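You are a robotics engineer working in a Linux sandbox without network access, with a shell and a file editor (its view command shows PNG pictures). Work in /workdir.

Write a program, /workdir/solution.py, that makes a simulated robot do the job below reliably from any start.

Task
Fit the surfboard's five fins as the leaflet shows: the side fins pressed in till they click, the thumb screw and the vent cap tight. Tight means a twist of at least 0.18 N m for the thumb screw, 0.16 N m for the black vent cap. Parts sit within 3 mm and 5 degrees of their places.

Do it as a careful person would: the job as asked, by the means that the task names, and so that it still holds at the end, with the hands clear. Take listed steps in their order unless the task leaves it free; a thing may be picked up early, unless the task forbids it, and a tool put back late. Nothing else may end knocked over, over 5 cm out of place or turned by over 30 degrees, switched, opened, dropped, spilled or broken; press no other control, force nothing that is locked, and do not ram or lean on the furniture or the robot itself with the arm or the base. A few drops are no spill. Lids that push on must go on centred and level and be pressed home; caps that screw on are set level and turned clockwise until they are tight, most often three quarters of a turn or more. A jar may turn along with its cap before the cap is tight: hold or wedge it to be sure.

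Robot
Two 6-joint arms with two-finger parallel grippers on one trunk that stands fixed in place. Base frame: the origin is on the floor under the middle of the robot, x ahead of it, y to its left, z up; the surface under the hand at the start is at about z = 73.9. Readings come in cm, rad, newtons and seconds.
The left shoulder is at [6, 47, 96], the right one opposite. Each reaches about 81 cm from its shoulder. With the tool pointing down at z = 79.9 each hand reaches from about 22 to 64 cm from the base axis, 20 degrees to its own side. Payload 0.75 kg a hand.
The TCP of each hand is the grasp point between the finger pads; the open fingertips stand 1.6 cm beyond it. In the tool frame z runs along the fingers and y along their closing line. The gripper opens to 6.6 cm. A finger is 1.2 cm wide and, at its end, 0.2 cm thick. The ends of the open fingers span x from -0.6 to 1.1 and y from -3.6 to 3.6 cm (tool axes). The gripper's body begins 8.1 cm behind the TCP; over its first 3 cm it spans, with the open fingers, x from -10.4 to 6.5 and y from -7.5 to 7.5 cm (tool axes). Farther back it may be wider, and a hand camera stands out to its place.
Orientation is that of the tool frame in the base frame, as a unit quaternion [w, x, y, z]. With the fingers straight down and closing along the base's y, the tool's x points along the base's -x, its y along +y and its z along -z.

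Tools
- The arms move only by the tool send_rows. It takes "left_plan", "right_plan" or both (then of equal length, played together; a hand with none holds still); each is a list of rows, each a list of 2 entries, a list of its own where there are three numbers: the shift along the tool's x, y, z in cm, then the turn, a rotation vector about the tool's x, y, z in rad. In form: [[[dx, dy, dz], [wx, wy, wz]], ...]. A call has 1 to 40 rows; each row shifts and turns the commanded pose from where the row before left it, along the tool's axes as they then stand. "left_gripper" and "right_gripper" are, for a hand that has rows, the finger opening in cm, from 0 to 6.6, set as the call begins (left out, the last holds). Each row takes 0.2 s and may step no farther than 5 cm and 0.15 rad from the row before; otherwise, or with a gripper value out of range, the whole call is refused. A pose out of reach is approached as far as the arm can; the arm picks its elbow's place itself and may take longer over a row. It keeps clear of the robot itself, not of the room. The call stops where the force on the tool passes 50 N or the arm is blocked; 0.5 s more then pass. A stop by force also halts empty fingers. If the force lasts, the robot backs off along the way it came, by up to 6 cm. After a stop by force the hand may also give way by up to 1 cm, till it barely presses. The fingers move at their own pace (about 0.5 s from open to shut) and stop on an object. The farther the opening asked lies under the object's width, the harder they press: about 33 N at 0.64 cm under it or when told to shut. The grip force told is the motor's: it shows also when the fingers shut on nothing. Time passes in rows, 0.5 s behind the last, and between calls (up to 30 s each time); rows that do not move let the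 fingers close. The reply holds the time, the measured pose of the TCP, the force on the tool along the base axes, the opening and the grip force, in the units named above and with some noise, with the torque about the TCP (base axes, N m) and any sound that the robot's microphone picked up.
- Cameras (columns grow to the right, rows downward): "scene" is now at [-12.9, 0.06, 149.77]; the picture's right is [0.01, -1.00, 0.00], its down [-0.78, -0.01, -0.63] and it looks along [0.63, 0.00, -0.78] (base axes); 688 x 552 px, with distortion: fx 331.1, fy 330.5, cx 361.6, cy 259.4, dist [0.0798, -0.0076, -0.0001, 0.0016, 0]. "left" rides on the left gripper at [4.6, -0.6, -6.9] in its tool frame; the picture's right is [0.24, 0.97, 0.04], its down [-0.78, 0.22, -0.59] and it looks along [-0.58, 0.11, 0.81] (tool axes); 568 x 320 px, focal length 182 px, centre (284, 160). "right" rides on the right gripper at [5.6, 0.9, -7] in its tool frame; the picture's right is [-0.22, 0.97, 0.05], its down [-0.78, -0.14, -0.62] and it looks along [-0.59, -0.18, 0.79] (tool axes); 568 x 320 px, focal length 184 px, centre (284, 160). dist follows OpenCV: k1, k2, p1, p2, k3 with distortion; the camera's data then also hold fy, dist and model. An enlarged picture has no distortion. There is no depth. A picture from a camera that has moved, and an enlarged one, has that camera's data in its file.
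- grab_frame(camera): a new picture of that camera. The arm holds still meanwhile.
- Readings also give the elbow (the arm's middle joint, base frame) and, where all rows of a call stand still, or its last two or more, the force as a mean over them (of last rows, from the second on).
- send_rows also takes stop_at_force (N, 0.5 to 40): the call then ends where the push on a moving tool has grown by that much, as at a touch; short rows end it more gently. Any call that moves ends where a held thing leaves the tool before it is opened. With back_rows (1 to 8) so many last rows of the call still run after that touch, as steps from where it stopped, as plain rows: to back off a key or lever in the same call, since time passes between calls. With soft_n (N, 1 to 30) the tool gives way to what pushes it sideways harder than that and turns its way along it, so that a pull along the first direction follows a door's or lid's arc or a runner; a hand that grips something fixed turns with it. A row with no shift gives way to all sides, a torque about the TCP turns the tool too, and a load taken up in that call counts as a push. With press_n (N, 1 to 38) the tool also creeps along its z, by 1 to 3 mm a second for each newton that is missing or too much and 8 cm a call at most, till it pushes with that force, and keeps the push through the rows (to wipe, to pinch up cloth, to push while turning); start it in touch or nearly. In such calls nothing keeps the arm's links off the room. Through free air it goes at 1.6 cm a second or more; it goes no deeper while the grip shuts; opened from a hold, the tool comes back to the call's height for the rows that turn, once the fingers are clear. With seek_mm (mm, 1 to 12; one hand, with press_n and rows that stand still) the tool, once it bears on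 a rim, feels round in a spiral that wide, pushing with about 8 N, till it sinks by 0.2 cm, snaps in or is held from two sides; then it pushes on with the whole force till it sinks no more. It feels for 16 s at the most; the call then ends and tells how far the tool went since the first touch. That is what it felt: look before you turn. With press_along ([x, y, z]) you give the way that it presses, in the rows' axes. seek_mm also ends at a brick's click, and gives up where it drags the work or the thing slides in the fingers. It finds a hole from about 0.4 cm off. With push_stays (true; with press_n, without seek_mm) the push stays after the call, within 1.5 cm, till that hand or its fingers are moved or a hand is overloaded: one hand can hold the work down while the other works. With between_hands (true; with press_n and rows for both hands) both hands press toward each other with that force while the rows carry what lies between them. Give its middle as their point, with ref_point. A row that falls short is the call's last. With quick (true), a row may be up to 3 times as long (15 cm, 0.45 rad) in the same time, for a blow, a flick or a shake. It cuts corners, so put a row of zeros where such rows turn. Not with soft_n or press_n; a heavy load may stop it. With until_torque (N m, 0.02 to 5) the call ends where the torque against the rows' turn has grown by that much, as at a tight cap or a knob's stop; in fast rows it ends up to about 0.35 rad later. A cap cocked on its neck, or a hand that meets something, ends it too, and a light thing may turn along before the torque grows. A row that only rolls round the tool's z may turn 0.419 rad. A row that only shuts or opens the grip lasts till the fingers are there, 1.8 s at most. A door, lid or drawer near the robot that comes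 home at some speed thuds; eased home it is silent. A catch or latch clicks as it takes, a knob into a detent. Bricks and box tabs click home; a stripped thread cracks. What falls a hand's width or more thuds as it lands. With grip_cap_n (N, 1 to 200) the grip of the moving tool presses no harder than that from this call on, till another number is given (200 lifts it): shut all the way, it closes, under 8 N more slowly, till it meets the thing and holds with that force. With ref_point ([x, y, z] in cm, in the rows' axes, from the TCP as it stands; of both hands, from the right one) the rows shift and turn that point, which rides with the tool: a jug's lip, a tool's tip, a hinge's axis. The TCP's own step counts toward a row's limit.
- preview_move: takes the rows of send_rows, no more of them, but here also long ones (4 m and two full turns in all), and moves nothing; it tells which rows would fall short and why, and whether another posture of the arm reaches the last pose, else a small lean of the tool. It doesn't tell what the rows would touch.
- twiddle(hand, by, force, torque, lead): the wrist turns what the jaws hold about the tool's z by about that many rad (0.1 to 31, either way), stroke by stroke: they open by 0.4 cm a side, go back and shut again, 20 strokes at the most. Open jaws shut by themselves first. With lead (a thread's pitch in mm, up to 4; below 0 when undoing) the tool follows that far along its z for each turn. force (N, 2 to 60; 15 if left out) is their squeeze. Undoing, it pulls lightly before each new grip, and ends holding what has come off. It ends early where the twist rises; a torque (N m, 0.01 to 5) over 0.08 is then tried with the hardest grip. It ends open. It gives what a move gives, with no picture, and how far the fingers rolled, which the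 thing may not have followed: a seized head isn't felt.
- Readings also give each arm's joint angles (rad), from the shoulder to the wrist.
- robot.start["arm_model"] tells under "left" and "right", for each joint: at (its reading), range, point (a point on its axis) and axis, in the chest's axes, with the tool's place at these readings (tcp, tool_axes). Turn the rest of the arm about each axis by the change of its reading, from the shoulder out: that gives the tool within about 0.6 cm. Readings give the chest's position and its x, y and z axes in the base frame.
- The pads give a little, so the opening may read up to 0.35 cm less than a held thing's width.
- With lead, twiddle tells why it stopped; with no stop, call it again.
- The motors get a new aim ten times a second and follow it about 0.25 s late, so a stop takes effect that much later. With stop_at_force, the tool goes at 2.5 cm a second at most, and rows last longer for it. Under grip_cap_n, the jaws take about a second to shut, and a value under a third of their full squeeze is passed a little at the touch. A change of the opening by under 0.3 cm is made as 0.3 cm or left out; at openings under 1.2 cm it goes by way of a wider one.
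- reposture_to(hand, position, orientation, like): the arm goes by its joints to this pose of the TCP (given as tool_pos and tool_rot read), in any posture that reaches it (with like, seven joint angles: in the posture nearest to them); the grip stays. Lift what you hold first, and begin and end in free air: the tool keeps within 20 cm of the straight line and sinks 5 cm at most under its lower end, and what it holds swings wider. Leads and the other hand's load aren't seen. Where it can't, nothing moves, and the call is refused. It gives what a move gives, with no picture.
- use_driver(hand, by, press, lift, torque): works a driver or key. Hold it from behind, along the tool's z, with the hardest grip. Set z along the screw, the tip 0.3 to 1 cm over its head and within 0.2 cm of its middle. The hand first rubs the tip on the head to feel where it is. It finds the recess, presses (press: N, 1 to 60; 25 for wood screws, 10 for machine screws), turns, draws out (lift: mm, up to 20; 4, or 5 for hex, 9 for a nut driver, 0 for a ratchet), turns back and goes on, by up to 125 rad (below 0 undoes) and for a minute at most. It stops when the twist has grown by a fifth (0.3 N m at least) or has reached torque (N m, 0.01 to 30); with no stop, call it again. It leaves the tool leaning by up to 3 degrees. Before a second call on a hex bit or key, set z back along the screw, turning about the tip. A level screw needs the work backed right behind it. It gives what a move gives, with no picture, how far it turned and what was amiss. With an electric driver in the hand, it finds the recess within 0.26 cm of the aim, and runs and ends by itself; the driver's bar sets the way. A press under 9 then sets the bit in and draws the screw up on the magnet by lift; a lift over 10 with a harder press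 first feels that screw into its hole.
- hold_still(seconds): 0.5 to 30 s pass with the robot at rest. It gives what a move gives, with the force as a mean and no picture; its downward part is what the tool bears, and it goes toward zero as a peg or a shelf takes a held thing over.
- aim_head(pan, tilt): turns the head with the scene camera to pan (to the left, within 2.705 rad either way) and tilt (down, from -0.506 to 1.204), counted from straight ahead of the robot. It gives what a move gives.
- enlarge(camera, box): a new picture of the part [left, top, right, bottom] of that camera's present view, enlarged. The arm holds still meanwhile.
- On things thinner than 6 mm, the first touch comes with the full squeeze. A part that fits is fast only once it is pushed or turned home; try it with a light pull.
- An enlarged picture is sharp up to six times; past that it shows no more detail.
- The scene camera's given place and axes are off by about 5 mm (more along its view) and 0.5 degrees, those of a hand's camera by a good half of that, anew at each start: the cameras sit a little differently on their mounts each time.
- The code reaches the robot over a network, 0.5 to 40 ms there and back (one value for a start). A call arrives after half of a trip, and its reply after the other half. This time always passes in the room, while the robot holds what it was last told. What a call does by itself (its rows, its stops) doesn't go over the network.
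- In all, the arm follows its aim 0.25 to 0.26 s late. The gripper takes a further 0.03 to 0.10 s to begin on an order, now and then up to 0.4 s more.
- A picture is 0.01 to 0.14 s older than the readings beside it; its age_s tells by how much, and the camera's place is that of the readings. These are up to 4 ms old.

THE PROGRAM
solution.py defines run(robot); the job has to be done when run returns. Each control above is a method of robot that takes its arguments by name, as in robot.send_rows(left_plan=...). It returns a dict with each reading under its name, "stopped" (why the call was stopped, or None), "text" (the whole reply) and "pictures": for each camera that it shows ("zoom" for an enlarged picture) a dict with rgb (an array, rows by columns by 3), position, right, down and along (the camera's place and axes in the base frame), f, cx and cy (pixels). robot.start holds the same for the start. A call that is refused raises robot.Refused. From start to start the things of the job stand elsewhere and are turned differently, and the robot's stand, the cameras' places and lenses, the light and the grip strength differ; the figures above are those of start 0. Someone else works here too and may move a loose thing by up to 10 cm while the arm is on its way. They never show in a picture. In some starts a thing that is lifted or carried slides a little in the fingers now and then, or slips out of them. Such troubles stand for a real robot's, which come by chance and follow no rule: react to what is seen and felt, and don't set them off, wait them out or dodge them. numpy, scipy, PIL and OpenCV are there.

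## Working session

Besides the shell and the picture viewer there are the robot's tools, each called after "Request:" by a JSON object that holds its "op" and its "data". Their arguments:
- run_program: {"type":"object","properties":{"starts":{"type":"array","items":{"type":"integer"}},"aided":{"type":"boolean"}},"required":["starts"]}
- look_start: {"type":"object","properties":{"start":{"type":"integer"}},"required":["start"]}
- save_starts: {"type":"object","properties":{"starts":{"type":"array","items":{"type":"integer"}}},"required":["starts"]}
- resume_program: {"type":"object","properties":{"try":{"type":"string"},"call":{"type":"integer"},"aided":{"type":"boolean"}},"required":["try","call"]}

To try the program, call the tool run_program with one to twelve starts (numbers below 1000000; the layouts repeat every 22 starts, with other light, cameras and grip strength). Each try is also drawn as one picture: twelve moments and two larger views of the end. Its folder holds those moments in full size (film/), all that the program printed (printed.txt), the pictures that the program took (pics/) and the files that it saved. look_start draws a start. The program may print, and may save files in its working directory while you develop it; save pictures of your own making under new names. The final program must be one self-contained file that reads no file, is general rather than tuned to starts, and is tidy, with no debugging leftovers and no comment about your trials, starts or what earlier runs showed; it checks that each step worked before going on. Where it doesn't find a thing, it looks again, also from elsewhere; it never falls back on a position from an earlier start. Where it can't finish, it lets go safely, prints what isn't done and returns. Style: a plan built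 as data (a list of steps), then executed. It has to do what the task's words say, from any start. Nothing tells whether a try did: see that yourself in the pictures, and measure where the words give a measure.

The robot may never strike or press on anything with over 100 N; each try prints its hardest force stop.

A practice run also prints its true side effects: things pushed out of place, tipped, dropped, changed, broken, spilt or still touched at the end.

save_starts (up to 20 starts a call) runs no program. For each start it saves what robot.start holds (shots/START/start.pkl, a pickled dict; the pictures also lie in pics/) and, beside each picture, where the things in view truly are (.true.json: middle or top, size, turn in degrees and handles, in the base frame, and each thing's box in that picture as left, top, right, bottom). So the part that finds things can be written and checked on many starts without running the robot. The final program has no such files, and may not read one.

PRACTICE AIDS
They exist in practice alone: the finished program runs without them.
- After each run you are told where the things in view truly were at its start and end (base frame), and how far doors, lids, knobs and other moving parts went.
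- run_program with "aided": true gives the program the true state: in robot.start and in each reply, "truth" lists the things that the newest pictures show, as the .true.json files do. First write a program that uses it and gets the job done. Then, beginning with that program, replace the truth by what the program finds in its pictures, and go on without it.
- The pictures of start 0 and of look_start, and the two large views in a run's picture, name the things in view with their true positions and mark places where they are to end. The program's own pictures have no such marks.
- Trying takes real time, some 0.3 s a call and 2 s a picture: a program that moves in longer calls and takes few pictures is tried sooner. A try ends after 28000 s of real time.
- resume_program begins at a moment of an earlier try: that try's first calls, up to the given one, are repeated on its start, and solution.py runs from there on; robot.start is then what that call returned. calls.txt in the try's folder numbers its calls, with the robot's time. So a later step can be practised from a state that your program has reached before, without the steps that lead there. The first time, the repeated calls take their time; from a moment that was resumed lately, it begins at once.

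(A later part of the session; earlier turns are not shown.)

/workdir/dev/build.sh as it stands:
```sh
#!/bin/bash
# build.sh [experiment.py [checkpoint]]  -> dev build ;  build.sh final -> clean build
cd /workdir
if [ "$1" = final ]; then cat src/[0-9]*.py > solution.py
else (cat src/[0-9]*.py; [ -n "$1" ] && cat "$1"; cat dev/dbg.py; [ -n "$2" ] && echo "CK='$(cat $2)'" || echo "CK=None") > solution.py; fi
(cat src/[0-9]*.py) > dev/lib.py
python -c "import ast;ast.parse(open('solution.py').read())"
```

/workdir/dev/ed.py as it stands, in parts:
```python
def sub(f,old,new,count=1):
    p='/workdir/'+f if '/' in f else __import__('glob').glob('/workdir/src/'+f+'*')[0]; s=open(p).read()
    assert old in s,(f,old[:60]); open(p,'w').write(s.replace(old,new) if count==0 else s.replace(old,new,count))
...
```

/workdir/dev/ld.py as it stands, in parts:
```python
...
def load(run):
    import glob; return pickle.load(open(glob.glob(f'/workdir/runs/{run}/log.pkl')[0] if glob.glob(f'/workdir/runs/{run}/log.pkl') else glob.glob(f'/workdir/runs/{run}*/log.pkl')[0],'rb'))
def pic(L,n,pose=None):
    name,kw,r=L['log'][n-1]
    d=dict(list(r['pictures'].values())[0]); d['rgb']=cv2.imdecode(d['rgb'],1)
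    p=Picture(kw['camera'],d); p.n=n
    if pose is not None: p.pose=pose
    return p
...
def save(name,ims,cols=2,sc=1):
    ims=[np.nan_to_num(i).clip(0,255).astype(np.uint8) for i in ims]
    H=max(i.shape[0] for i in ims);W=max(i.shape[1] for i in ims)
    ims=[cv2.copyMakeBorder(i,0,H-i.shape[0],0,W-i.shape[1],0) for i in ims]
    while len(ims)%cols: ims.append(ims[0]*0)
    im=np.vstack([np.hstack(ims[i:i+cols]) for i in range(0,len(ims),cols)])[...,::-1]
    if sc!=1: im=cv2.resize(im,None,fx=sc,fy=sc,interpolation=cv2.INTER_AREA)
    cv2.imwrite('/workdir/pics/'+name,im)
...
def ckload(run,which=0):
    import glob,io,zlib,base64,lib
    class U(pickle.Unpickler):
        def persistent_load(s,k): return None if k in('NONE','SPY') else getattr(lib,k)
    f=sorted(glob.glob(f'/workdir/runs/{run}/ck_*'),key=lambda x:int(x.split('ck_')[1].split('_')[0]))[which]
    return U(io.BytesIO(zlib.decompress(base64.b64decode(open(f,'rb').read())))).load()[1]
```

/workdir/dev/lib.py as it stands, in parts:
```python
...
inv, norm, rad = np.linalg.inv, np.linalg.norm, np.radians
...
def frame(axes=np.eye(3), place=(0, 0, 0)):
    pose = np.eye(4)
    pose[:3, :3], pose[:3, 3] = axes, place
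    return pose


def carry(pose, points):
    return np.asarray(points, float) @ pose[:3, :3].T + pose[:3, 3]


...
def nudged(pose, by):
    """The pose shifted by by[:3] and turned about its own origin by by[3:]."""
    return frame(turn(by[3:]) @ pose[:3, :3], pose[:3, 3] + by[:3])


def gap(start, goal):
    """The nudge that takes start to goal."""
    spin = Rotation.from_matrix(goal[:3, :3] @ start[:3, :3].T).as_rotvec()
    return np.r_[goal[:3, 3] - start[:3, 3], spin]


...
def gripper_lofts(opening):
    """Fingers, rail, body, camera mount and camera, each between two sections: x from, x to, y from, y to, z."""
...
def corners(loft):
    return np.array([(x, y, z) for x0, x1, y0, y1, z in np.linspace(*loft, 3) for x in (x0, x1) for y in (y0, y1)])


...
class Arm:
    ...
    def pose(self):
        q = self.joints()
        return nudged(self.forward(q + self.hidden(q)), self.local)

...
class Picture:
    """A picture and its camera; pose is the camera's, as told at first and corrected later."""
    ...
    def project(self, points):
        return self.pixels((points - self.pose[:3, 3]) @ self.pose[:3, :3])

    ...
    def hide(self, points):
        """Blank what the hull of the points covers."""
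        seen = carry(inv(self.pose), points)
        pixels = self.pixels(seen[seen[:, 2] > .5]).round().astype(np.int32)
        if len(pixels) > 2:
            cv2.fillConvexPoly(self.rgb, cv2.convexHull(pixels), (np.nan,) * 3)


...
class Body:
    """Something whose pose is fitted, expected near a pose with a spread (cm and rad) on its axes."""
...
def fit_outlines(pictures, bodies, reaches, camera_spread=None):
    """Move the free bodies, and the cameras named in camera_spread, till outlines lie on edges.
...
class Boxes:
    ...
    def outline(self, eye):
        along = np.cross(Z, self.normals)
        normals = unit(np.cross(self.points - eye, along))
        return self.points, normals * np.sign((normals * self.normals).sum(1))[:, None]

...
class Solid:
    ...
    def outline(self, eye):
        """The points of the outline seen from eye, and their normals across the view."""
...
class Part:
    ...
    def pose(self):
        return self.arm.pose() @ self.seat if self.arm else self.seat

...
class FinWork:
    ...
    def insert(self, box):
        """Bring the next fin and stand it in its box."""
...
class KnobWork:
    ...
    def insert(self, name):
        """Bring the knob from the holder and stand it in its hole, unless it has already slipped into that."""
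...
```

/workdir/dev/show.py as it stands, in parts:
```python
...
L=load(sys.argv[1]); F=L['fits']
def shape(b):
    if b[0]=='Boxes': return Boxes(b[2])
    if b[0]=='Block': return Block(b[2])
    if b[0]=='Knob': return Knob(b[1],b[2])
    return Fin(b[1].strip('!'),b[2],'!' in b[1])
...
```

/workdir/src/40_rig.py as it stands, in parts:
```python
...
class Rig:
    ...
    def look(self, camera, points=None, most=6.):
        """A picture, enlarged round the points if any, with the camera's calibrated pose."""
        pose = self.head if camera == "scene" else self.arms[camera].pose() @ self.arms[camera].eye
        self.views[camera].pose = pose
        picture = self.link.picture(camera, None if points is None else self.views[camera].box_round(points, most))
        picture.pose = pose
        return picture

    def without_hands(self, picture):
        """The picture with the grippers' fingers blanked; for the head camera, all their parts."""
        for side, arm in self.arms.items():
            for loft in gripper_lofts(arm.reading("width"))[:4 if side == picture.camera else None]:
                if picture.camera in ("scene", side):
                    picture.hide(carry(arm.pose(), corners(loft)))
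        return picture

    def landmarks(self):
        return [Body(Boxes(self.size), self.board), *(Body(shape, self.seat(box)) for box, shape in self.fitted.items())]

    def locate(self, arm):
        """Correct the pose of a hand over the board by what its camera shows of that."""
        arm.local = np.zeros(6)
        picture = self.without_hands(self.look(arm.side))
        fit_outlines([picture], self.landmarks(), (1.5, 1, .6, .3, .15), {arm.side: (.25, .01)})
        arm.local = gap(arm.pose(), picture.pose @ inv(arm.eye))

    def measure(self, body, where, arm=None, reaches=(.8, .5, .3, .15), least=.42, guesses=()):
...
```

```bash
cd /workdir; nproc; cat dev/dbg.py | head -70; cat dev/e5.py
```

```text
2


# ================= development only
import pickle as _pk, time as _time, os as _os, traceback as _tb
np.set_printoptions(precision=2, suppress=True, linewidth=250)
_out = None
def dbg(*a):
    global _out
    if _out is None: _out = open('out.txt', 'w')
    print(' '.join(' '.join(('%.2f' % x) if isinstance(x, float) else str(x) for x in a).split()), file=_out, flush=True)
def g6(v): return str(np.asarray(v[:3])) + str(np.degrees(v[3:]).round(1))
def p6(M): return str(M[:3, 3]) + str(Rotation.from_matrix(M[:3, :3]).as_euler('ZYX', True).round(1))
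class Spy:
    def __init__(s, robot):
        s._r = robot; s.start = robot.start; s.Refused = robot.Refused; s.n = 0; s.truth = robot.start.get('truth'); s.log = []
    def __getattr__(s, name):
        def call(**kw):
            r = getattr(s._r, name)(**kw); s.n += 1
            if r.get('truth') is not None: s.truth = r['truth']
            k = dict(r); k['pictures'] = {c: {a: (cv2.imencode('.jpg', b, [cv2.IMWRITE_JPEG_QUALITY, 97, cv2.IMWRITE_JPEG_SAMPLING_FACTOR, cv2.IMWRITE_JPEG_SAMPLING_FACTOR_444])[1] if a == 'rgb' else b) for a, b in p.items()} for c, p in r.get('pictures', {}).items()}
            s.log.append((name, kw, k))
            if name not in ('grab_frame', 'enlarge'):
                extra = [l for l in r['text'].split('\n') if not l.startswith(('left_', 'right_', 'chest', 'head', 'clock', 'left joints', 'right joints'))]
                if extra: dbg('   #%d' % s.n, name, extra)
            return r
        return call
SPY = None
_fit = fit_outlines
_fits = []
def fit_outlines(pictures, bodies, reaches, camera_spread=None):
    before = [p.pose for p in pictures]; start = [b.pose for b in bodies]
    cams = _fit(pictures, bodies, reaches, camera_spread)
    if SPY: _fits.append(dict(n=SPY.n, pics=[(p.n, p.camera, b, p.pose) for p, b in zip(pictures, before)], reaches=reaches, cs=camera_spread,
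        bodies=[(type(b.shape).__name__, getattr(b.shape, 'name', '')+'!'*getattr(b.shape,'seated',0), getattr(b.shape, 'size', None), s0, b.pose, b.spread, dict(b.seen)) for b, s0 in zip(bodies, start)]))
    return cams
_pi = Picture.__init__
def _pinit(s, camera, data): _pi(s, camera, data); s.n = SPY.n if SPY else 0
Picture.__init__ = _pinit
_bi = Boxes.__init__
def _binit(s, size): _bi(s, size); s.size = size
Boxes.__init__ = _binit
def st(arm, tag=''):
    dbg('#%d' % SPY.n, tag, arm.side[0], arm.pose()[:3, 3], 'lead', (arm.lead * 1e3).round().astype(int), 'F', arm.reading('contact_force'), 'T', arm.reading('ft_torque'), 'w', arm.reading('width'), arm.reading('finger_force'))
def tr(name):
    return [(t['centre'], t.get('yaw'), t.get('tilt'), t['foot_top_z']) for t in (SPY.truth or []) if name in t['name']]
_run = run
def run(robot):
    global SPY
    SPY = Spy(robot)
    try: _run(SPY)
    except Exception: dbg(_tb.format_exc()); print(_tb.format_exc().strip().split(chr(10))[-1])
    finally:
        dbg('cpu', _time.process_time()); _pk.dump(dict(start=robot.start, log=SPY.log, fits=_fits), open('log.pkl', 'wb'))
def show_cal(r,full=False):
    dbg('size',round(r.size,4)*100,'board',p6(r.board),'bench',r.bench,'head',r.errors[5:11])
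    for s,a in r.arms.items(): dbg(s,'off',np.degrees(a.offset),'flex',np.degrees(a.flex),'eye',g6(gap(r.told_eyes[s],a.eye)))
    res=[]
    for camera,joints,pose,w in r.sightings:
        arm=r.arms.get(camera); e=arm.forward(joints+arm.hidden(joints))@arm.eye if arm else r.head
        m=gap(e,r.board@frame(pose[:3,:3],pose[:3,3]*r.size)); res.append('%s%.1f'%(camera[0],norm(w@m)))
    dbg('res',*res)
import io as _io, base64 as _b64, zlib as _zl
class _P(_pk.Pickler):
    def persistent_id(s, o):
        if isinstance(o, Spy): return 'SPY'
        if isinstance(o, type) and globals().get(o.__name__) is o and o.__module__ == __name__: return o.__name__
        if isinstance(o, np.ndarray) and o.ndim == 3 and o.size > 1e5: return 'NONE'
class _U(_pk.Unpickler):
    def persistent_load(s, k): return None if k == 'NONE' else globals()[k]
def ck(tag, *objs):


def _wrap(cls,name,after):
    f=getattr(cls,name)
    def g(s,*a,**k):
        v=f(s,*a,**k); after(s,v,*a,**k); return v
    setattr(cls,name,g)
_wrap(Part,'bear',lambda s,v,mouth,force,deeper,aside=(0,0): dbg('#%d'%SPY.n,'f',force,np.array(aside) if any(aside) else '',g6(gap(mouth,s.pose)),'F',np.round(s.arm.reading('contact_force')).astype(int)))
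_wrap(Part,'sink',lambda s,v,mouth,*a: dbg('sink',s.shape.name,v,s.depth(mouth)))
_wrap(Part,'clasp',lambda s,v,arm: dbg('take #%d'%SPY.n,s.shape.name,arm.side,p6(s.seat),arm.reading('width')))
def _stroke(s,knob,hold,torque,f=KnobWork.stroke):
    felt=s.felt; n,p,q=len(felt),knob.pose[:3,3],knob.arm.joints()[5]; f(s,knob,hold,torque); dbg('stroke',q-knob.arm.joints()[5],carry(inv(knob.arm.pose()),p),'h',s.height-s.rig.board[2,3],*[round(100*x) for x in felt[n:]])
KnobWork.stroke=_stroke
def _sih(s,viewer,*a,f=Part.see_in_hand):
    b=s.seat; n=len(_fits); f(s,viewer,*a); dbg('held #%d'%SPY.n,s.shape.name,'slid',g6(gap(frame(place=Z),s.seat@inv(b)@frame(place=Z))),'local',viewer and viewer.local[:3],len(_fits)-n,*[np.array(list(x['bodies'][0][6].values())) for x in (_fits[n],max(_fits[n:],key=lambda x:sum(x['bodies'][0][6].values())))])
Part.see_in_hand=_sih
_wrap(KnobWork,'plan_move',lambda s,v,*a: dbg('plan',v[0],p6(v[1]),carry(inv(s.rig.board),v[2][:3,3])))
_wrap(FinWork,'set_in',lambda s,v,fin,box: dbg('in',box,'tilt',np.degrees(tilt_of(v))))
_wrap(FinWork,'way_out',lambda s,v,*a: dbg('drawn',norm(gap(v[0],v[1])[:3])))
_wrap(FinWork,'misfit',lambda s,v,shape,box: dbg('final',box,v is not None and g6(v),s.clicked))
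_pt=FinWork.press_on_top
def _press(s,*a):
    b=Arm.bear
    def bb(arm,goals,force,point): b(arm,goals,force,point); dbg('top',force,(arm.pose()@frame(place=(.3,0,1.65)))[:3,3]-point,arm.reading('contact_force'))
    Arm.bear=bb
    try: _pt(s,*a)
    finally: Arm.bear=b
FinWork.press_on_top=_press
def _gr(s,fin,arm,grip,see,f=FinWork.grasp):
    if s.taken:
        h=fin.pose@grip; T=min((t for t in SPY.truth if fin.shape.name in t['name']),key=lambda t:norm(t['centre']-carry(fin.pose,fin.shape.spot(.1,.4))),default=None) if SPY.truth else None; p=fin.shape.points
        dbg('FALLEN',p6(fin.pose),T and (carry(fin.pose,(p.min(0)+p.max(0))/2)-T['centre']),arm.side,'F' if by_faces(grip) else 'E',np.degrees(np.arccos(-h[2,2])),s.room(arm,h,opening_for(grip),s.obstacles()))
    return f(s,fin,arm,grip,see)
FinWork.grasp=_gr
def run(robot):
    if CK: r,w,k,first=restore()
    else: r=Rig(robot); w=FinWork(r); k=KnobWork(r,w); first=0
    for i,(title,action,args) in list(enumerate(make_plan(r,w,k)))[first:]:
        if i>3: ck(title[:22],r,w,k,i)
        def act(*a):
            try: action(*a)
            except Trouble as t: dbg('TROUBLE #%d'%SPY.n,t,[f.name for f in _tb.extract_tb(t.__traceback__)][1:]); raise
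        dbg('STEP #%d'%SPY.n,title)
        if not carry_out(r,title,act,args): let_go(r); print('GAVE UP',title); return dbg('GAVE UP')
        if i==2: show_cal(r)
    dbg('DONE'); print('DONE')
```

```bash
cd /workdir/dev; cat > q9.py <<'E'
# collect own-hand looks at a held fin -> loc.pkl
from ld import *
from show import shape
import sys,glob
out=[]
for run in sorted(sum((glob.glob(f'../runs/{r}_start*') for r in sys.argv[1:]),[])):
    run=run.split('/')[-1]; L=load(run); F=L['fits']; rig=ckload(run)[0]; eye=rig.left.eye
    grp=0
    for i,f in enumerate(F):
        if f['reaches'][0]==1.5 and F[i+1]['bodies'][0][0]=='Fin' and len(F[i+1]['pics'])==1:
            j=i+1
            while len(F[j]['pics'])==1 and j-i<45 and j+1<len(F): j+=1
            if F[j]['reaches'][0]!=.2: continue
            n=f['n']; w=[r['left_width'] for _,_,r in L['log'][:n] if 'left_width' in r][-1]
            def raw(n): name,kw,r=L['log'][n-1]; return kw['camera'],list(r['pictures'].values())[0]
            hand=f['pics'][0][2]@inv(eye)
            out.append(dict(run=run,n=n,fitted=len(f['bodies'])-1,w=w,eye=eye,hand=hand,marks=f['bodies'],fin=F[i+1]['bodies'][0],
               seat0=inv(f['pics'][0][3]@inv(eye))@F[i+1]['bodies'][0][3],seat1=inv(F[j]['pics'][1][3]@inv(eye))@F[j]['bodies'][0][4],
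               local1=gap(hand,F[j]['pics'][1][3]@inv(eye)),seen=F[j]['bodies'][0][6],left=raw(n),scene=raw(F[j]['pics'][0][0]),head=F[j]['pics'][0][2]))
pickle.dump(out,open('loc.pkl','wb')); print(len(out))
E
python q9.py 042 043 044 049; python - <<'E'
import sys; sys.path.insert(0,'/workdir/dev')
from ld import *
D=pickle.load(open('/workdir/dev/loc.pkl','rb'))
import collections
G=collections.defaultdict(list)
for d in D: G[d['run'],d['fitted']].append(d)
for k in range(5):
    v=np.array([norm(gap(frame(place=Z),d['seat1']@inv(g[0]['seat0'])@frame(place=Z))[:3]) for (r,kk),g in G.items() if kk==k for d in g[:3]])
    print(k,len(v),np.percentile(v,[50,90,97,100]))
for (r,k),g in G.items():
    v=[norm(gap(frame(place=Z),d['seat1']@inv(g[0]['seat0'])@frame(place=Z))[:3]) for d in g]
    if max(v)>.38: print(r,k,np.round(v[:9],2),[round(float(d['seen'].get('left',0)),2) for d in g[:9]])
E
```

```text
725
0 144 [0.09  0.202 0.477 0.688]
1 138 [0.086 0.313 0.492 0.829]
2 138 [0.087 0.254 0.493 0.601]
3 138 [0.112 0.426 0.762 1.195]
4 138 [0.109 0.378 0.578 0.824]
042_start72 2 [0.52 0.49 0.49] [0.23, 0.24, 0.29]
042_start80 4 [0.41 0.41 0.38] [0.38, 0.38, 0.36]
042_start88 1 [0.32 0.76 0.83] [0.31, 0.32, 0.35]
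042_start91 3 [1.19 0.04 0.03] [0.15, 0.37, 0.39]
042_start92 0 [0.69 0.67 0.68] [0.12, 0.12, 0.17]
042_start94 4 [0.47 0.42 0.44] [0.28, 0.31, 0.31]
042_start96 3 [0.41 0.38 0.39] [0.26, 0.26, 0.22]
042_start96 4 [0.5  0.44 0.38] [0.16, 0.15, 0.14]
043_start103 1 [0.41 0.43 0.5 ] [0.29, 0.32, 0.32]
043_start103 4 [0.59 0.59 0.43] [0.14, 0.14, 0.16]
043_start107 3 [1.06 1.11 1.14] [0.34, 0.34, 0.34]
044_start111 2 [0.4  0.39 0.41] [0.39, 0.31, 0.36]
044_start116 2 [0.6 0.6 0.6] [0.32, 0.32, 0.33]
044_start118 0 [0.49 0.59 0.45] [0.06, 0.04, 0.07]
044_start119 3 [0.53 0.54 0.53] [0.38, 0.36, 0.37]
049_start121 1 [0.5  0.46 0.5 ] [0.35, 0.35, 0.35]
049_start121 3 [0.57 0.63 0.6 ] [0.32, 0.3, 0.31]
049_start123 4 [0.82 0.82 0.8 ] [0.25, 0.23, 0.19]
049_start125 3 [0.09 0.11 0.14 1.03 0.09 0.51 0.07 0.08 0.48] [0.35, 0.36, 0.38, 0.13, 0.37, 0.25, 0.38, 0.36, 0.22]
049_start127 3 [0.46 0.48 0.45] [0.26, 0.31, 0.22]
049_start128 1 [0.45 0.45 0.46] [0.2, 0.22, 0.22]
049_start131 3 [0.78 0.04 0.12] [0.21, 0.34, 0.36]
```

```bash
cd /workdir/dev; cat > q10.py <<'E'
from ld import *
from show import shape
import collections,sys
D=pickle.load(open('loc.pkl','rb'))
def P(raw,pose):
    d=dict(raw[1]); d['rgb']=cv2.imdecode(d['rgb'],1); p=Picture(raw[0],d); p.pose=pose; return p
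def left(d,hand):
    p=P(d['left'],hand@d['eye'])
    for loft in gripper_lofts(d['w'])[:4]: p.hide(carry(hand,corners(loft)))
    return p
def marks(d): return [Body(shape(b),b[3]) for b in d['marks']]
def locate(d,hide,starts):
    p=left(d,d['hand']); fin=shape(d['fin'])
    if hide:
        q=carry(d['hand']@d['seat'],fin.points); n=(d['hand']@d['seat'])[:3,1]
        p.hide(np.r_[q+hide*n,q-hide*n])
    best=None
    for local,reaches in starts:
        p.pose=nudged(d['hand'],local)@d['eye']; M=marks(d)
        fit_outlines([p],M,reaches,{'left':(.25,.01)})
        s=sum(b.seen['left']*len(b.shape.outline(carry(inv(b.pose),p.pose[:3,3]))[0]) for b in M)
        if best is None or s>best[0]: best=s,p.pose@inv(d['eye'])
    return best[1]
def rest(d,hand):
    s=P(d['scene'],d['head']); fin=shape(d['fin'])
    b=Body(fin,hand@d['seat'],(.5,.02,.5,.005,.1,.005)); fit_outlines([s],[b],(1.8,1.2,.8,.5,.3,.15))
    b=Body(fin,b.pose,(.2,.1,.2,.008,.03,.008)); p=left(d,hand); M=marks(d)
    fit_outlines([s,p],[b,*M],(.2,.15,.15),{'left':(.15,.004)})
    n=[x.seen['left']*len(x.shape.outline(carry(inv(x.pose),p.pose[:3,3]))[0]) for x in (b,*M)]
    return b.pose,n[0],sum(n[1:]),gap(d['hand'],p.pose@inv(d['eye']))
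W=(1.5,1,.6,.3,.15); N=(.5,.3,.15); z=np.zeros(6)
def variants(d):
    y=np.r_[d['hand'][:3,1],0,0,0]
    return dict(v0=(0,[(z,W)]),hide=(.1,[(z,W)]),narrow=(.1,[(z,(.8,.6,.3,.15))]),two=(.1,[(z,W),(z,N)]),two_nohide=(0,[(z,W),(z,N)]),
       many=(.1,[(z,W),(z,N),(.4*y,N),(-.4*y,N)]))
if __name__=='__main__':
    R=[]
    for d in D[int(sys.argv[1])::2]:
        d['seat']=d['seat0']
        R.append((d['run'],d['n'],d['fitted'],{k:rest(d,locate(d,*v)) for k,v in variants(d).items()}))
    pickle.dump(R,open('locr%s.pkl'%sys.argv[1],'wb'))
E
cat > q11.py <<'E'
from ld import *
R=pickle.load(open('locr0.pkl','rb'))+pickle.load(open('locr1.pkl','rb'))
K=list(R[0][3])
E={k:[] for k in K}
for run,n,f,r in R:
    b=max(r.values(),key=lambda x:x[1]+x[2])
    for k in K: E[k].append(norm(r[k][0][:3,3]-b[0][:3,3]))
for k in K:
    e=np.array(E[k]); print(k,np.percentile(e,[50,90,97,99,100]),(e>.2).sum(),(e>.35).sum(),np.mean([r[3][k][1] for r in R]).round(1),np.mean([r[3][k][2] for r in R]).round(1))
for i,(run,n,f,r) in enumerate(R):
    if max(E[k][i] for k in K)>.3: print(run,n,f,[(round(float(E[k][i]),2),int(r[k][1]),int(r[k][2])) for k in K])
E
export OMP_NUM_THREADS=1 OPENBLAS_NUM_THREADS=1; time (python q10.py 0 & python q10.py 1; wait); python q11.py
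```

```text
Traceback (most recent call last):
  File "/workdir/dev/q10.py", line 2, in <module>
    from show import shape
  File "/workdir/dev/show.py", line 4, in <module>
    L=load(sys.argv[1]); F=L['fits']
  File "/workdir/dev/ld.py", line 5, in load
    import glob; return pickle.load(open(glob.glob(f'/workdir/runs/{run}/log.pkl')[0] if glob.glob(f'/workdir/runs/{run}/log.pkl') else glob.glob(f'/workdir/runs/{run}*/log.pkl')[0],'rb'))
                                                                                                                                        ~~~~~~~~~~~~~~~~~~~~~~~~~~~~~~~~~~~~~~~~~~^^^
IndexError: list index out of range

real	7m10.043s
user	7m3.576s
sys	0m5.645s
Traceback (most recent call last):
  File "/workdir/dev/q11.py", line 2, in <module>
    R=pickle.load(open('locr0.pkl','rb'))+pickle.load(open('locr1.pkl','rb'))
                                                      ~~~~^^^^^^^^^^^^^^^^^^
FileNotFoundError: [Errno 2] No such file or directory: 'locr1.pkl'
```

```bash
cd /workdir/dev; python - <<'E'
s=open('show.py').read()
s=s.replace("L=load(sys.argv[1]); F=L['fits']\n","").replace("if __name__=='__main__':\n","if __name__=='__main__':\n  L=load(sys.argv[1]); F=L['fits']\n")
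open('show.py','w').write(s)
E
export OMP_NUM_THREADS=1 OPENBLAS_NUM_THREADS=1; time python q10.py 1; python q11.py | cut -c1-200
```

```text
v0 [0.    0.024 0.082 0.432 1.439] 12 9 43.7 115.2
hide [0.001 0.018 0.064 0.099 1.709] 4 2 43.9 115.4
narrow [0.001 0.028 0.08  0.151 0.676] 7 4 43.8 114.1
two [0.001 0.018 0.06  0.096 1.709] 3 2 43.9 115.4
two_nohide [0.    0.025 0.069 0.314 1.439] 10 7 43.7 115.2
many [0.001 0.024 0.056 0.082 0.187] 0 0 43.8 116.0
043_start103 733 1 [(0.0, 39, 128), (0.0, 39, 128), (0.52, 40, 88), (0.0, 39, 128), (0.0, 39, 128), (0.0, 39, 128)]
049_start125 767 1 [(0.03, 58, 144), (0.03, 58, 144), (0.68, 49, 91), (0.03, 58, 144), (0.03, 58, 144), (0.0, 57, 147)]
049_start125 960 3 [(0.48, 63, 108), (0.0, 60, 172), (0.08, 47, 94), (0.0, 60, 172), (0.48, 63, 108), (0.0, 60, 172)]
049_start125 1075 3 [(0.39, 54, 93), (0.0, 63, 102), (0.01, 53, 79), (0.0, 63, 102), (0.39, 54, 93), (0.0, 63, 102)]
049_start125 1300 3 [(1.03, 32, 95), (0.0, 59, 132), (0.04, 55, 55), (0.0, 59, 132), (1.03, 32, 95), (0.0, 59, 132)]
049_start125 1328 3 [(0.84, 32, 124), (0.0, 59, 180), (0.08, 60, 79), (0.0, 59, 180), (0.84, 32, 124), (0.01, 59, 180)]
049_start131 905 3 [(0.53, 34, 210), (0.01, 60, 229), (0.01, 60, 229), (0.01, 60, 229), (0.01, 60, 229), (0.0, 60, 230)]
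042_start81 896 3 [(0.0, 54, 133), (0.0, 54, 132), (0.45, 55, 101), (0.0, 54, 132), (0.0, 54, 133), (0.0, 54, 132)]
042_start91 913 3 [(1.3, 32, 108), (0.0, 63, 134), (0.0, 63, 135), (0.0, 63, 134), (0.01, 64, 134), (0.0, 63, 134)]
043_start99 972 3 [(0.01, 62, 46), (0.0, 62, 48), (0.34, 61, 47), (0.0, 62, 48), (0.01, 62, 46), (0.0, 62, 48)]
049_start125 1037 3 [(0.45, 46, 89), (0.0, 63, 100), (0.03, 55, 58), (0.0, 63, 100), (0.45, 46, 89), (0.01, 63, 99)]
049_start125 1161 3 [(1.44, 28, 99), (1.03, 32, 101), (0.66, 51, 99), (1.03, 32, 101), (1.44, 28, 99), (0.0, 58, 150)]
049_start125 1194 3 [(0.33, 55, 82), (0.0, 58, 85), (0.02, 56, 74), (0.0, 58, 85), (0.33, 55, 82), (0.0, 58, 85)]
049_start125 1230 3 [(1.29, 24, 125), (0.0, 63, 173), (0.08, 48, 97), (0.0, 63, 173), (1.29, 24, 125), (0.01, 63, 171)]
049_start125 1338 3 [(0.01, 59, 181), (1.71, 33, 119), (0.0, 56, 74), (1.71, 33, 119), (0.01, 59, 181), (0.0, 59, 182)]
real	6m57.473s
user	6m56.762s
sys	0m0.124s
```

```bash
cd /workdir/dev; cat ed.py; python - <<'E'
from ed import sub
sub('40','''        """Correct the pose of a hand over the board by what its camera shows of that."""
        arm.local = np.zeros(6)
        picture = self.without_hands(self.look(arm.side))
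        fit_outlines([picture], self.landmarks(), (1.5, 1, .6, .3, .15), {arm.side: (.25, .01)})
        arm.local = gap(arm.pose(), picture.pose @ inv(arm.eye))
''','''        """Correct the pose of the hand that carries a part over the board by what its camera shows of that."""
        arm.local = np.zeros(6)
        hand, picture, fits = arm.pose(), self.without_hands(self.look(arm.side)), []
        part = carry(self.carried.pose, self.carried.shape.points)
        picture.hide(np.r_[part + .1 * hand[:3, 1], part - .1 * hand[:3, 1]])
        for aside, reaches in ((0, (1.5, 1, .6)), (0, (.5,)), (.4, (.5,)), (-.4, (.5,))):
            picture.pose, marks = hand @ frame(place=aside * Y) @ arm.eye, self.landmarks()
            fit_outlines([picture], marks, (*reaches, .3, .15), {arm.side: (.25, .01)})
            fits.append((sum(mark.seen[arm.side] * len(mark.shape.points) for mark in marks), picture.pose))
        arm.local = gap(hand, max(fits, key=lambda fit: fit[0])[1] @ inv(arm.eye))
''')
E
./build.sh dev/e5.py; cd ..; grep -h -B0 TROUBLE runs/0{39,42,43,44,49}_start*/out.txt | sed 's/#[0-9]* //' | cut -c1-140 | sort | uniq -c | sort -rn | head -30; for f in $(grep -l "slipped" runs/0{33,37,39,42,43,44,49}_start*/out.txt); do echo -n "$f: "; awk '/^STEP/{s=$0} /TROUBLE.*slipped/{printf "%s | ", s}' $f | sed 's/STEP #[0-9]* //g'; tail -2 $f | head -1; done
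```

```text
def sub(f,old,new,count=1):
    p='/workdir/'+f if '/' in f else __import__('glob').glob('/workdir/src/'+f+'*')[0]; s=open(p).read()
    assert old in s,(f,old[:60]); open(p,'w').write(s.replace(old,new) if count==0 else s.replace(old,new,count))
def between(f,a,b,new):
    p='/workdir/'+f if '/' in f else __import__('glob').glob('/workdir/src/'+f+'*')[0]; s=open(p).read()
    i=s.index(a); j=s.index(b,i+1) if b else len(s); open(p,'w').write(s[:i]+new+s[j:])
     34 --
      5 TROUBLE something has slipped out of the right hand ['return_holder', 'move_holder', 'travel', 'move', 'follow', 'drive']
      4 TROUBLE the yellow fin is not to be seen in the holder ['insert', 'pick', 'draw_near', 'see_waiting', 'measure']
      4 TROUBLE the vent cap is not to be seen in its hole ['tighten', 'see_set', 'measure']
      4 TROUBLE the thumb screw does not come tight ['tighten']
      4 TROUBLE the orange fin does not go into its box ['insert', 'g', 'set_in']
      4 TROUBLE the left hand does not hold the thumb screw ['tighten', 'g', 'clasp', 'check_hold']
      4 TROUBLE something has slipped out of the right hand ['insert', 'pick', 'move', 'follow', 'drive']
      3 TROUBLE the yellow fin lies out of reach ['press_home', 'insert', 'pick', 'grasp_fallen']
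      3 TROUBLE the screw holder is not to be seen ['return_holder', 'find_holder']
      3 TROUBLE the red fin lies out of reach ['insert', 'pick', 'grasp_fallen']
      2 TROUBLE the thumb screw is not to be seen in its hole ['insert', 'see_set', 'measure']
      2 TROUBLE something has slipped out of the right hand ['return_holder', 'move_holder', 'move', 'follow', 'drive']
      2 TROUBLE something has slipped out of the right hand ['fetch_holder', 'move_holder', 'move', 'follow', 'drive']
      2 TROUBLE something has slipped out of the left hand ['insert', 'pick', 'move', 'follow', 'drive']
      1 TROUBLE the yellow fin is not home ['press_home']
      1 TROUBLE the right hand does not hold the screw holder ['fetch_holder', 'move_holder', '_sih', 'see_in_hand', 'check_hold']
      1 TROUBLE the left hand does not hold the thumb screw ['insert', 'pick', 'g', 'clasp', 'check_hold']
      1 TROUBLE something has slipped out of the right hand ['fetch_holder', 'move_holder', 'travel', 'move', 'follow', 'drive']
      1 TROUBLE something has slipped out of the left hand ['insert', 'set_in', 'travel', 'move', 'follow', 'drive']
runs/033_start35/out.txt: set the red centre fin in | GAVE UP
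runs/033_start37/out.txt: set the far rear fin in | GAVE UP
runs/039_start72/out.txt: put the screw holder back | GAVE UP
runs/039_start81/out.txt: bring the screw holder within reach | GAVE UP
runs/039_start83/out.txt: set the red centre fin in | GAVE UP
runs/039_start87/out.txt: put the screw holder back | DONE
runs/042_start80/out.txt: bring the screw holder within reach | put the screw holder back | DONE
runs/042_start92/out.txt: set the thumb screw in | DONE
runs/043_start105/out.txt: put the screw holder back | DONE
runs/043_start107/out.txt: put the screw holder back | DONE
runs/044_start118/out.txt: set the red centre fin in | GAVE UP
runs/044_start119/out.txt: set the thumb screw in | DONE
runs/049_start122/out.txt: set the far rear fin in | DONE
runs/049_start123/out.txt: bring the screw holder within reach | put the screw holder back | put the screw holder back | DONE
runs/049_start127/out.txt: set the far front fin in | DONE
runs/049_start130/out.txt: set the thumb screw in | GAVE UP
```

```bash
cd /workdir; sed -n '/^class Arm/,$p' src/20_arm.py; sed -n '/^def frame/,$p' src/10_geom.py
```

```text
class Arm:
    """Kinematics, calibration and motion of one arm. Poses are true ones unless called read."""

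    JOINTS = [0, 1, 3, 4, 5, 6]
    PLAY = np.array([3, 13, 9, 4.5, 4, 3]) * 1e-3     # a command leads its joint by this
    END_MARGIN = np.array([.1, .075, .24, .12, .1, .12])
    STIFFNESS = np.array([230, 250, 230, 80, 100, 20])  # N m for each rad
    STILL = [[0, 0, 0], [0, 0, 0]]

    def __init__(self, link, side):
        self.link, self.side = link, side
        model = link.robot.start["arm_model"][side]
        chest = np.array(link.robot.start["chest position"])
        points = np.array(model["point"])[self.JOINTS] + chest
        upper = points[2] - points[1]
        self.shoulder, self.sign = points[1], np.sign(model["axis"][0][2])
        self.upper, self.fore = norm(upper), norm(points[4] - points[2])
        self.hand = norm(model["tcp"] + chest - points[4])
        outward = about(2, self.sign * model["at"][0]) @ X
        self.crook = np.arctan2(upper @ outward, upper[2]) - model["at"][1]
        low, high = np.array(model["range"])[self.JOINTS].T
        self.low, self.high = low + self.END_MARGIN, high - self.END_MARGIN
        self.low[1] = -.7               # farther back the upper arm meets the robot's stand
        self.offset, self.flex = np.zeros(6), np.zeros(6)
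        self.eye = inv(self.read_pose()) @ Picture(side, link.robot.start["pictures"][side]).pose
        self.local = np.zeros(6)        # what the last look near here found amiss
        self.command = self.joints()    # the commanded joint angles, which lead the read ones
        self.load = np.zeros(6)         # the part of that lead which presses on something
        self.play = self.PLAY           # as learnt so far
        self.slid = np.zeros(6)         # the way in which each joint last moved slowly

    def reading(self, name):
        return self.link.state[f"{self.side}_{name}"]

    def read_pose(self):
        w, x, y, z = self.reading("tool_rot")
        return frame(Rotation.from_quat([x, y, z, w]).as_matrix(), self.reading("tool_pos"))

    def joints(self):
        pose = self.read_pose()
        angles = np.array(self.reading("joint angles"))[self.JOINTS]
        weights = np.repeat([1 / .02, 1 / .0006], 3)
        slope = self.jacobian(angles) * weights[:, None]
        miss = gap(self.forward(angles), pose) * weights
        return angles + np.linalg.solve(slope.T @ slope + np.eye(6) / .001 ** 2, slope.T @ miss)

    def chain(self, q):
        """The tool's pose, and a point and the direction of each joint's axis."""
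        waist = about(2, self.sign * q[0])
        fore = waist @ about(1, q[1] + q[2])
        rolled = fore @ about(2, self.sign * q[3])
        hand = rolled @ about(1, q[4]) @ about(2, self.sign * q[5])
        elbow = self.shoulder + waist @ about(1, q[1] + self.crook) @ Z * self.upper
        wrist = elbow + fore[:, 2] * self.fore
        points = np.array([self.shoulder, self.shoulder, elbow, wrist, wrist, wrist])
        axes = np.array([self.sign * Z, waist[:, 1], waist[:, 1], self.sign * fore[:, 2],
                         rolled[:, 1], self.sign * hand[:, 2]])
        return frame(hand, wrist + hand[:, 2] * self.hand), points, axes

    def forward(self, q):
        return self.chain(q)[0]

    def jacobian(self, q):
        tool, points, axes = self.chain(q)
        return np.r_[np.cross(axes, tool[:3, 3] - points).T, axes.T]

    def weight_torques(self, q):
        """Rough torques (N m) that the links' weight puts on the joints."""
        tool, points, axes = self.chain(q)
        shoulder, elbow, wrist = points[1:4]
        middles = np.array([.3 * shoulder + .7 * elbow, .37 * elbow + .63 * wrist,
                            .48 * wrist + .52 * tool[:3, 3] - tool[:3, 0]])
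        borne = np.array([[1, 1, 1]] * 2 + [[0, 1, 1]] + [[0, 0, 1]] * 3) * [.8, .73, .72]
        moments = borne @ middles - borne.sum(1)[:, None] * points
        return .0981 * (moments[:, 0] * axes[:, 1] - moments[:, 1] * axes[:, 0])

    def inverse(self, pose):
        """Joint angles for a pose, elbow up; a pose beyond reach gives the stretched arm."""
        wrist = pose[:3, 3] - pose[:3, 2] * self.hand - self.shoulder
        heading = np.arctan2(wrist[1], wrist[0])
        cosine = (wrist @ wrist - self.upper ** 2 - self.fore ** 2) / (2 * self.upper * self.fore)
        bend = np.arccos(np.clip(cosine, -1, 1))
        slope = np.arctan2(norm(wrist[:2]), wrist[2]) - np.arctan2(
            self.fore * np.sin(bend), self.upper + self.fore * np.cos(bend))
        rest = (about(2, heading) @ about(1, slope + bend)).T @ pose[:3, :3]
        return np.array([self.sign * heading, slope - self.crook, bend + self.crook,
                         self.sign * np.arctan2(rest[1, 2], rest[0, 2]),
                         np.arccos(np.clip(rest[2, 2], -1, 1)),
                         self.sign * np.arctan2(rest[2, 1], -rest[2, 0])])

    def hidden(self, q):
        """By how much the joints truly stand beyond their readings."""
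        return self.offset + self.flex * self.weight_torques(q)

    def pose(self):
        q = self.joints()
        return nudged(self.forward(q + self.hidden(q)), self.local)

    def joints_for(self, pose):
        q = self.inverse(nudged(pose, -self.local))
        return q - self.hidden(q)

    def outward(self, pose):
        return unit((pose[:3, 3] - self.hand * pose[:3, 2] - self.shoulder) * [1, 1, 0])

    def leeway(self, *poses, spare=.5):
        """The least angle left to any joint's end at the poses, moved spare cm outward; below 0 is out of reach."""
        q = np.array([self.joints_for(shifted(pose, spare * self.outward(pose))) for pose in poses])
        return min((q - self.low).min(), (self.high - q).min(), q[:, 4].min() - .15)

    def reachable(self, pose, leeway=.05, spare=.5, most=25.):
        """The pose, drawn toward the shoulder as far as is needed to reach it."""
        nearer = (shifted(pose, -by * self.outward(pose)) for by in most * np.linspace(0, 1, 30) ** 2)
        return next((each for each in nearer if self.leeway(each, spare=spare) > leeway), pose)

    def line_to(self, start, goal, count=40):
        """The joint angles along a straight line, or None if the arm cannot follow it."""
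        way = gap(start, goal)
        path = np.array([self.joints_for(nudged(start, way * share)) for share in np.linspace(0, 1, count)])
        allowed = np.clip(path, self.low, self.high)
        beyond = abs(path - allowed).max(1)
        if beyond.max() < max(beyond[0], beyond[-1]) + .01 and abs(np.diff(path, axis=0)).max() < 1:
            return allowed

    def path_to(self, goal, step):
        """Joint angles row by row, easing in and out: along a straight line if the arm can follow one."""
        path = self.line_to(self.pose(), goal)
        if path is None:
            path = np.linspace(self.joints(), np.clip(self.joints_for(goal), self.low, self.high), 10)
        ways = np.array([gap(*pair) for pair in itertools.pairwise(map(self.forward, path))])
        efforts = norm(ways[:, :3], axis=1), 28 * norm(ways[:, 3:], axis=1), 14 * abs(np.diff(path, axis=0)).max(1)
        lengths = np.r_[0, np.cumsum(np.max(efforts, 0) + 1e-9)] / step
        rows = np.arange(1, np.ceil(lengths[-1] + 2 * min(1, lengths[-1] / 3)) + 1)
        pace = np.minimum(np.minimum(rows, rows[::-1]), 3)
        return np.array([np.interp(lengths[-1] * np.cumsum(pace) / pace.sum(), lengths, q) for q in path.T]).T

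    def drive(self, commands, grip=None, **options):
        """Send rows that take the commanded joint angles through commands; tell whether all ran."""
        commands = [self.command, *np.clip(commands, self.low - .01, self.high + .01)]
        rows = []
        for before, after in itertools.pairwise(map(self.forward, commands)):
            way = gap(before, after)
            count = int(max(norm(way[:3]) / 4.8, norm(way[3:]) / .145)) + 1
            for k in range(count):
                axes = nudged(before, way * k / count)[:3, :3]
                rows.append((way.reshape(2, 3) @ axes / count).tolist())
        if grip is not None:
            options[f"{self.side}_gripper"] = float(grip)
        for k in range(0, len(rows), 40):
            reply = self.link.act("send_rows", **{f"{self.side}_plan": rows[k:k + 40]}, **options)
            stopped = reply["stopped"] or ""
            if stopped or "out of reach" in reply["text"]:
                self.command, self.load = self.joints(), np.zeros(6)
                if "left the tool" in stopped:
                    raise Trouble(f"something has slipped out of the {self.side} hand")
                if stopped and "torque" not in stopped:
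                    raise Trouble(f"the {self.side} arm has met something")
                return False
        self.command = commands[-1]
        return True

    def follow(self, path, grip=None, load=None):
        """Take the read joint angles through path, leading each joint by what its friction needs.

        load is a further lead that makes the tool press. In free air a joint that has moved
        slowly is taken to lead by just its play, and one that has turned back tells that play."""
        first, free = self.joints(), load is None and not self.load.any()
        lead = self.command - first if free else np.clip(self.command - first - self.load, -self.play, self.play)
        path = [*path, *[path[-1]] * (0 if free else 3 - len(path))]
        loads = np.linspace(self.load, np.zeros(6) if load is None else load, 4)
        commands, ways = [], np.zeros(6)
        for k, (before, q) in enumerate(itertools.pairwise([first, *path])):
            way = np.sign(q - before) * (abs(q - before) * len(path) > .0008)
            lead = np.where(way, way * np.clip(way * lead, self.play, 1.5 * self.play), lead)
            ways = np.where(way, way, ways)
            commands.append(q + lead + loads[min(k + 1, 3)])
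        self.load = loads[-1]
        done = self.drive(commands, grip)
        last = self.joints()
        moved, lead = last - first, self.command - last
        slid = ways * (done & free & (ways * moved > .001) & (abs(moved).max() < .04 * len(path)))
        learnt = self.play + .15 * (slid * self.slid < 0) * (slid * lead - self.play)
        self.play = np.clip(learnt, self.PLAY / 3, self.PLAY * 3)
        self.slid = np.where(abs(moved) > .001, slid, self.slid)
        lead = np.where(slid, (lead + slid * self.play) / 2, lead)
        self.command = last + (np.clip(lead, -self.play, self.play) if free and abs(moved).max() > .1 else lead)
        return done

    def move(self, goal, step=3., grip=None, within=None):
        """Move through free air; with within (cm), correct till the tool is that close."""
        goal = self.reachable(goal, 0, 0, 1.5)
        done = self.follow(self.path_to(goal, step), grip)
        for _ in range(5 if within else 0):
            miss = gap(self.pose(), goal)
            if not done or max(norm(miss[:3]), 6 * norm(miss[3:])) < within:
                break
            done = self.move(goal, .5)
        return done

    def travel(self, goal, over, grip=None, step=3.):
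        """Go to goal by way of that height."""
        for pose in (self.pose(), goal):
            if pose[2, 3] < over - 1:
                self.move(self.reachable(shifted(pose, Z * (over - pose[2, 3])), 0), step)
        self.local = np.zeros(6)
        return self.move(goal, min(step, 2.), grip)

    def bear(self, goals, force, point):
        """Move through the poses while bearing down with that force at the point."""
        q = self.joints()
        q += self.hidden(q)
        wrench = np.r_[-Z, np.cross(point - self.forward(q)[:3, 3], -Z)] * force / 100
        path = np.clip([self.joints_for(goal) for goal in goals], self.low, self.high)
        return self.follow(path, load=self.jacobian(q).T @ wrench / self.STIFFNESS)

    def roll_to(self, angle, pivot, step=.14, rest=0, **options):
        """Turn the last joint to the angle, round a point given in the tool frame, then rest for some rows."""
        start, middle = self.command, carry(self.forward(self.command), pivot)
        rolled = np.linspace(start, np.r_[start[:5], angle], int(abs(angle - start[5]) / step) + 2)[1:]
        commands = [self.inverse(shifted(pose, middle - carry(pose, pivot))) for pose in map(self.forward, rolled)]
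        return self.drive(commands + commands[-1:] * rest, **options)

    def relax(self, force=0):
        """Stop pressing, all but that force downward."""
        q, self.load = self.joints(), np.zeros(6)
        self.drive(np.linspace(self.command, q - force / 100 * self.jacobian(q)[2] / self.STIFFNESS, 4)[1:])

    def grip(self, width):
        """Set the opening and tell what it comes to."""
        self.link.act("send_rows", **{f"{self.side}_plan": [self.STILL] * 4,
                                      f"{self.side}_gripper": float(width)})
        return self.reading("width")


class Link:
    """The robot, its newest readings and the number of clicks it has heard."""

    def __init__(self, robot):
        self.robot, self.state, self.clicks = robot, dict(robot.start), 0

    def call(self, control, **arguments):
        try:
            reply = getattr(self.robot, control)(**arguments)
        except self.robot.Refused as refusal:
            raise Trouble(f"{control} was refused: {refusal}") from refusal
        self.clicks += "snap" in reply["text"] or "click" in reply["text"]
        return reply

    def act(self, control, **arguments):
        reply = self.call(control, **arguments)
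        self.state.update(reply)
        return reply

    def picture(self, camera, box=None):
        if box is None:
            return Picture(camera, self.call("grab_frame", camera=camera)["pictures"][camera])
        return Picture(camera, self.call("enlarge", camera=camera, box=box)["pictures"]["zoom"])


def frame(axes=np.eye(3), place=(0, 0, 0)):
    pose = np.eye(4)
    pose[:3, :3], pose[:3, 3] = axes, place
    return pose


def carry(pose, points):
    return np.asarray(points, float) @ pose[:3, :3].T + pose[:3, 3]


def shifted(pose, by):
    return frame(pose[:3, :3], pose[:3, 3] + by)


def nudged(pose, by):
    """The pose shifted by by[:3] and turned about its own origin by by[3:]."""
    return frame(turn(by[3:]) @ pose[:3, :3], pose[:3, 3] + by[:3])


def gap(start, goal):
    """The nudge that takes start to goal."""
    spin = Rotation.from_matrix(goal[:3, :3] @ start[:3, :3].T).as_rotvec()
    return np.r_[goal[:3, 3] - start[:3, 3], spin]


def unit(vectors):
    return vectors / (norm(vectors, axis=-1, keepdims=True) + 1e-12)


def upright(place, yaw):
    return frame(turn(Z * yaw), place)


def yaw_of(pose):
    return np.arctan2(pose[1, 0], pose[0, 0])


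def tilt_of(pose):
    return np.arccos(np.clip(pose[2, 2], -1, 1))


def hand_pose(place, yaw=0, lean=0, side=0):
    """Fingers down with the tool's x along yaw, then leant toward its x and y (degrees)."""
    down = np.diag([1., -1, -1])
    return frame(turn(Z * rad(yaw)) @ down @ turn(Y * rad(lean)) @ turn(-X * rad(side)), place)


def backed(pose, by):
    """The hand's pose drawn back along its fingers."""
    return shifted(pose, -by * pose[:3, 2])
```

```bash
cd /workdir/dev; cat e12.py | tail -32; python - <<'E'
from ld import *
from show import shape
ims=[]
for run in ('049_start121','049_start126','049_start131'):
    L=load(run);F=L['fits']
    for name in ('screw','vent'):
        f=[f for f in F if f['bodies'][0][1]==name and f['bodies'][0][5] is not None and abs(f['bodies'][0][5][3]-.02)<1e-6][0]
        b=f['bodies'][0]
        for n,cam,_,after in f['pics']:
            p=pic(L,n,after); c=p.project(b[4][:3,3]-.8*Z); s=2.6*p.focal[0]/norm(b[4][:3,3]-after[:3,3])
            k=130/s; M=np.array([[k,0,130-k*c[0]],[0,k,130-k*c[1]]]); ims.append(cv2.warpAffine(p.rgb,M,(260,260),flags=cv2.INTER_CUBIC))
save('a.png',ims,6)
E
```

```text
def _gr(s,fin,arm,grip,see,f=FinWork.grasp):
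    if s.taken:
        h=fin.pose@grip; T=min((t for t in SPY.truth if fin.shape.name in t['name']),key=lambda t:norm(t['centre']-carry(fin.pose,fin.shape.spot(.1,.4))),default=None) if SPY.truth else None; p=fin.shape.points
        dbg('FALLEN',p6(fin.pose),T and (carry(fin.pose,(p.min(0)+p.max(0))/2)-T['centre']),arm.side,'F' if by_faces(grip) else 'E',np.degrees(np.arccos(-h[2,2])),s.room(arm,h,opening_for(grip),s.obstacles()))
    return f(s,fin,arm,grip,see)
FinWork.grasp=_gr

def steps(r,plan):
    for title,action,args in plan:
        def act(*a):
            try: action(*a)
            except Trouble as t: dbg('TROUBLE #%d'%SPY.n,t,[f.name for f in _tb.extract_tb(t.__traceback__)][1:]); raise
        dbg('STEP #%d'%SPY.n,title)
        if not carry_out(r,title,act,args): let_go(r); print('GAVE UP',title); return dbg('GAVE UP')
    dbg('DONE'); print('DONE')

MODE=set()
def _pick(s,wanted,f=FinWork.pick):
    if 'fin' not in MODE: return f(s,wanted)
    MODE.remove('fin'); s.find_holder(); s.draw_near(); fin=s.grasp_waiting(-1); arm=fin.arm; s.rig.carried=s.taken=fin
    risen,drawn,high=map(fin.hand_for,s.way_out(fin.shape,fin.pose)); arm.move(risen,.4,within=.3); arm.move(drawn,1.); arm.move(shifted(drawn,RNG.uniform(4,7)*Z)@frame(turn(RNG.uniform(-.3,.3)*Y)),2.)
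    arm.grip(1.6); arm.grip(0); raise Trouble('DROP lift')
def _kp(s,name,f=KnobWork.pick):
    knob=f(s,name)
    if name not in MODE: return knob
    MODE.remove(name); a=RNG.uniform(0,6.3); knob.arm.move(shifted(knob.arm.pose(),np.r_[.6*np.cos(a),.6*np.sin(a),-.6]),.5,within=.1); knob.release(knob.shape.thick+.6); raise Trouble('DROP knob')
FinWork.pick=_pick; KnobWork.pick=_kp
def run(robot):
    global RNG
    RNG=np.random.default_rng(int(abs(robot.start['left_tool_pos'][0])*1e4)); MODE.update(['fin','screw','vent'])
    r=Rig(robot); w=FinWork(r); k=KnobWork(r,w)
    steps(r,[s for s in make_plan(r,w,k)[:12] if 'tighten' not in s[0]])
```

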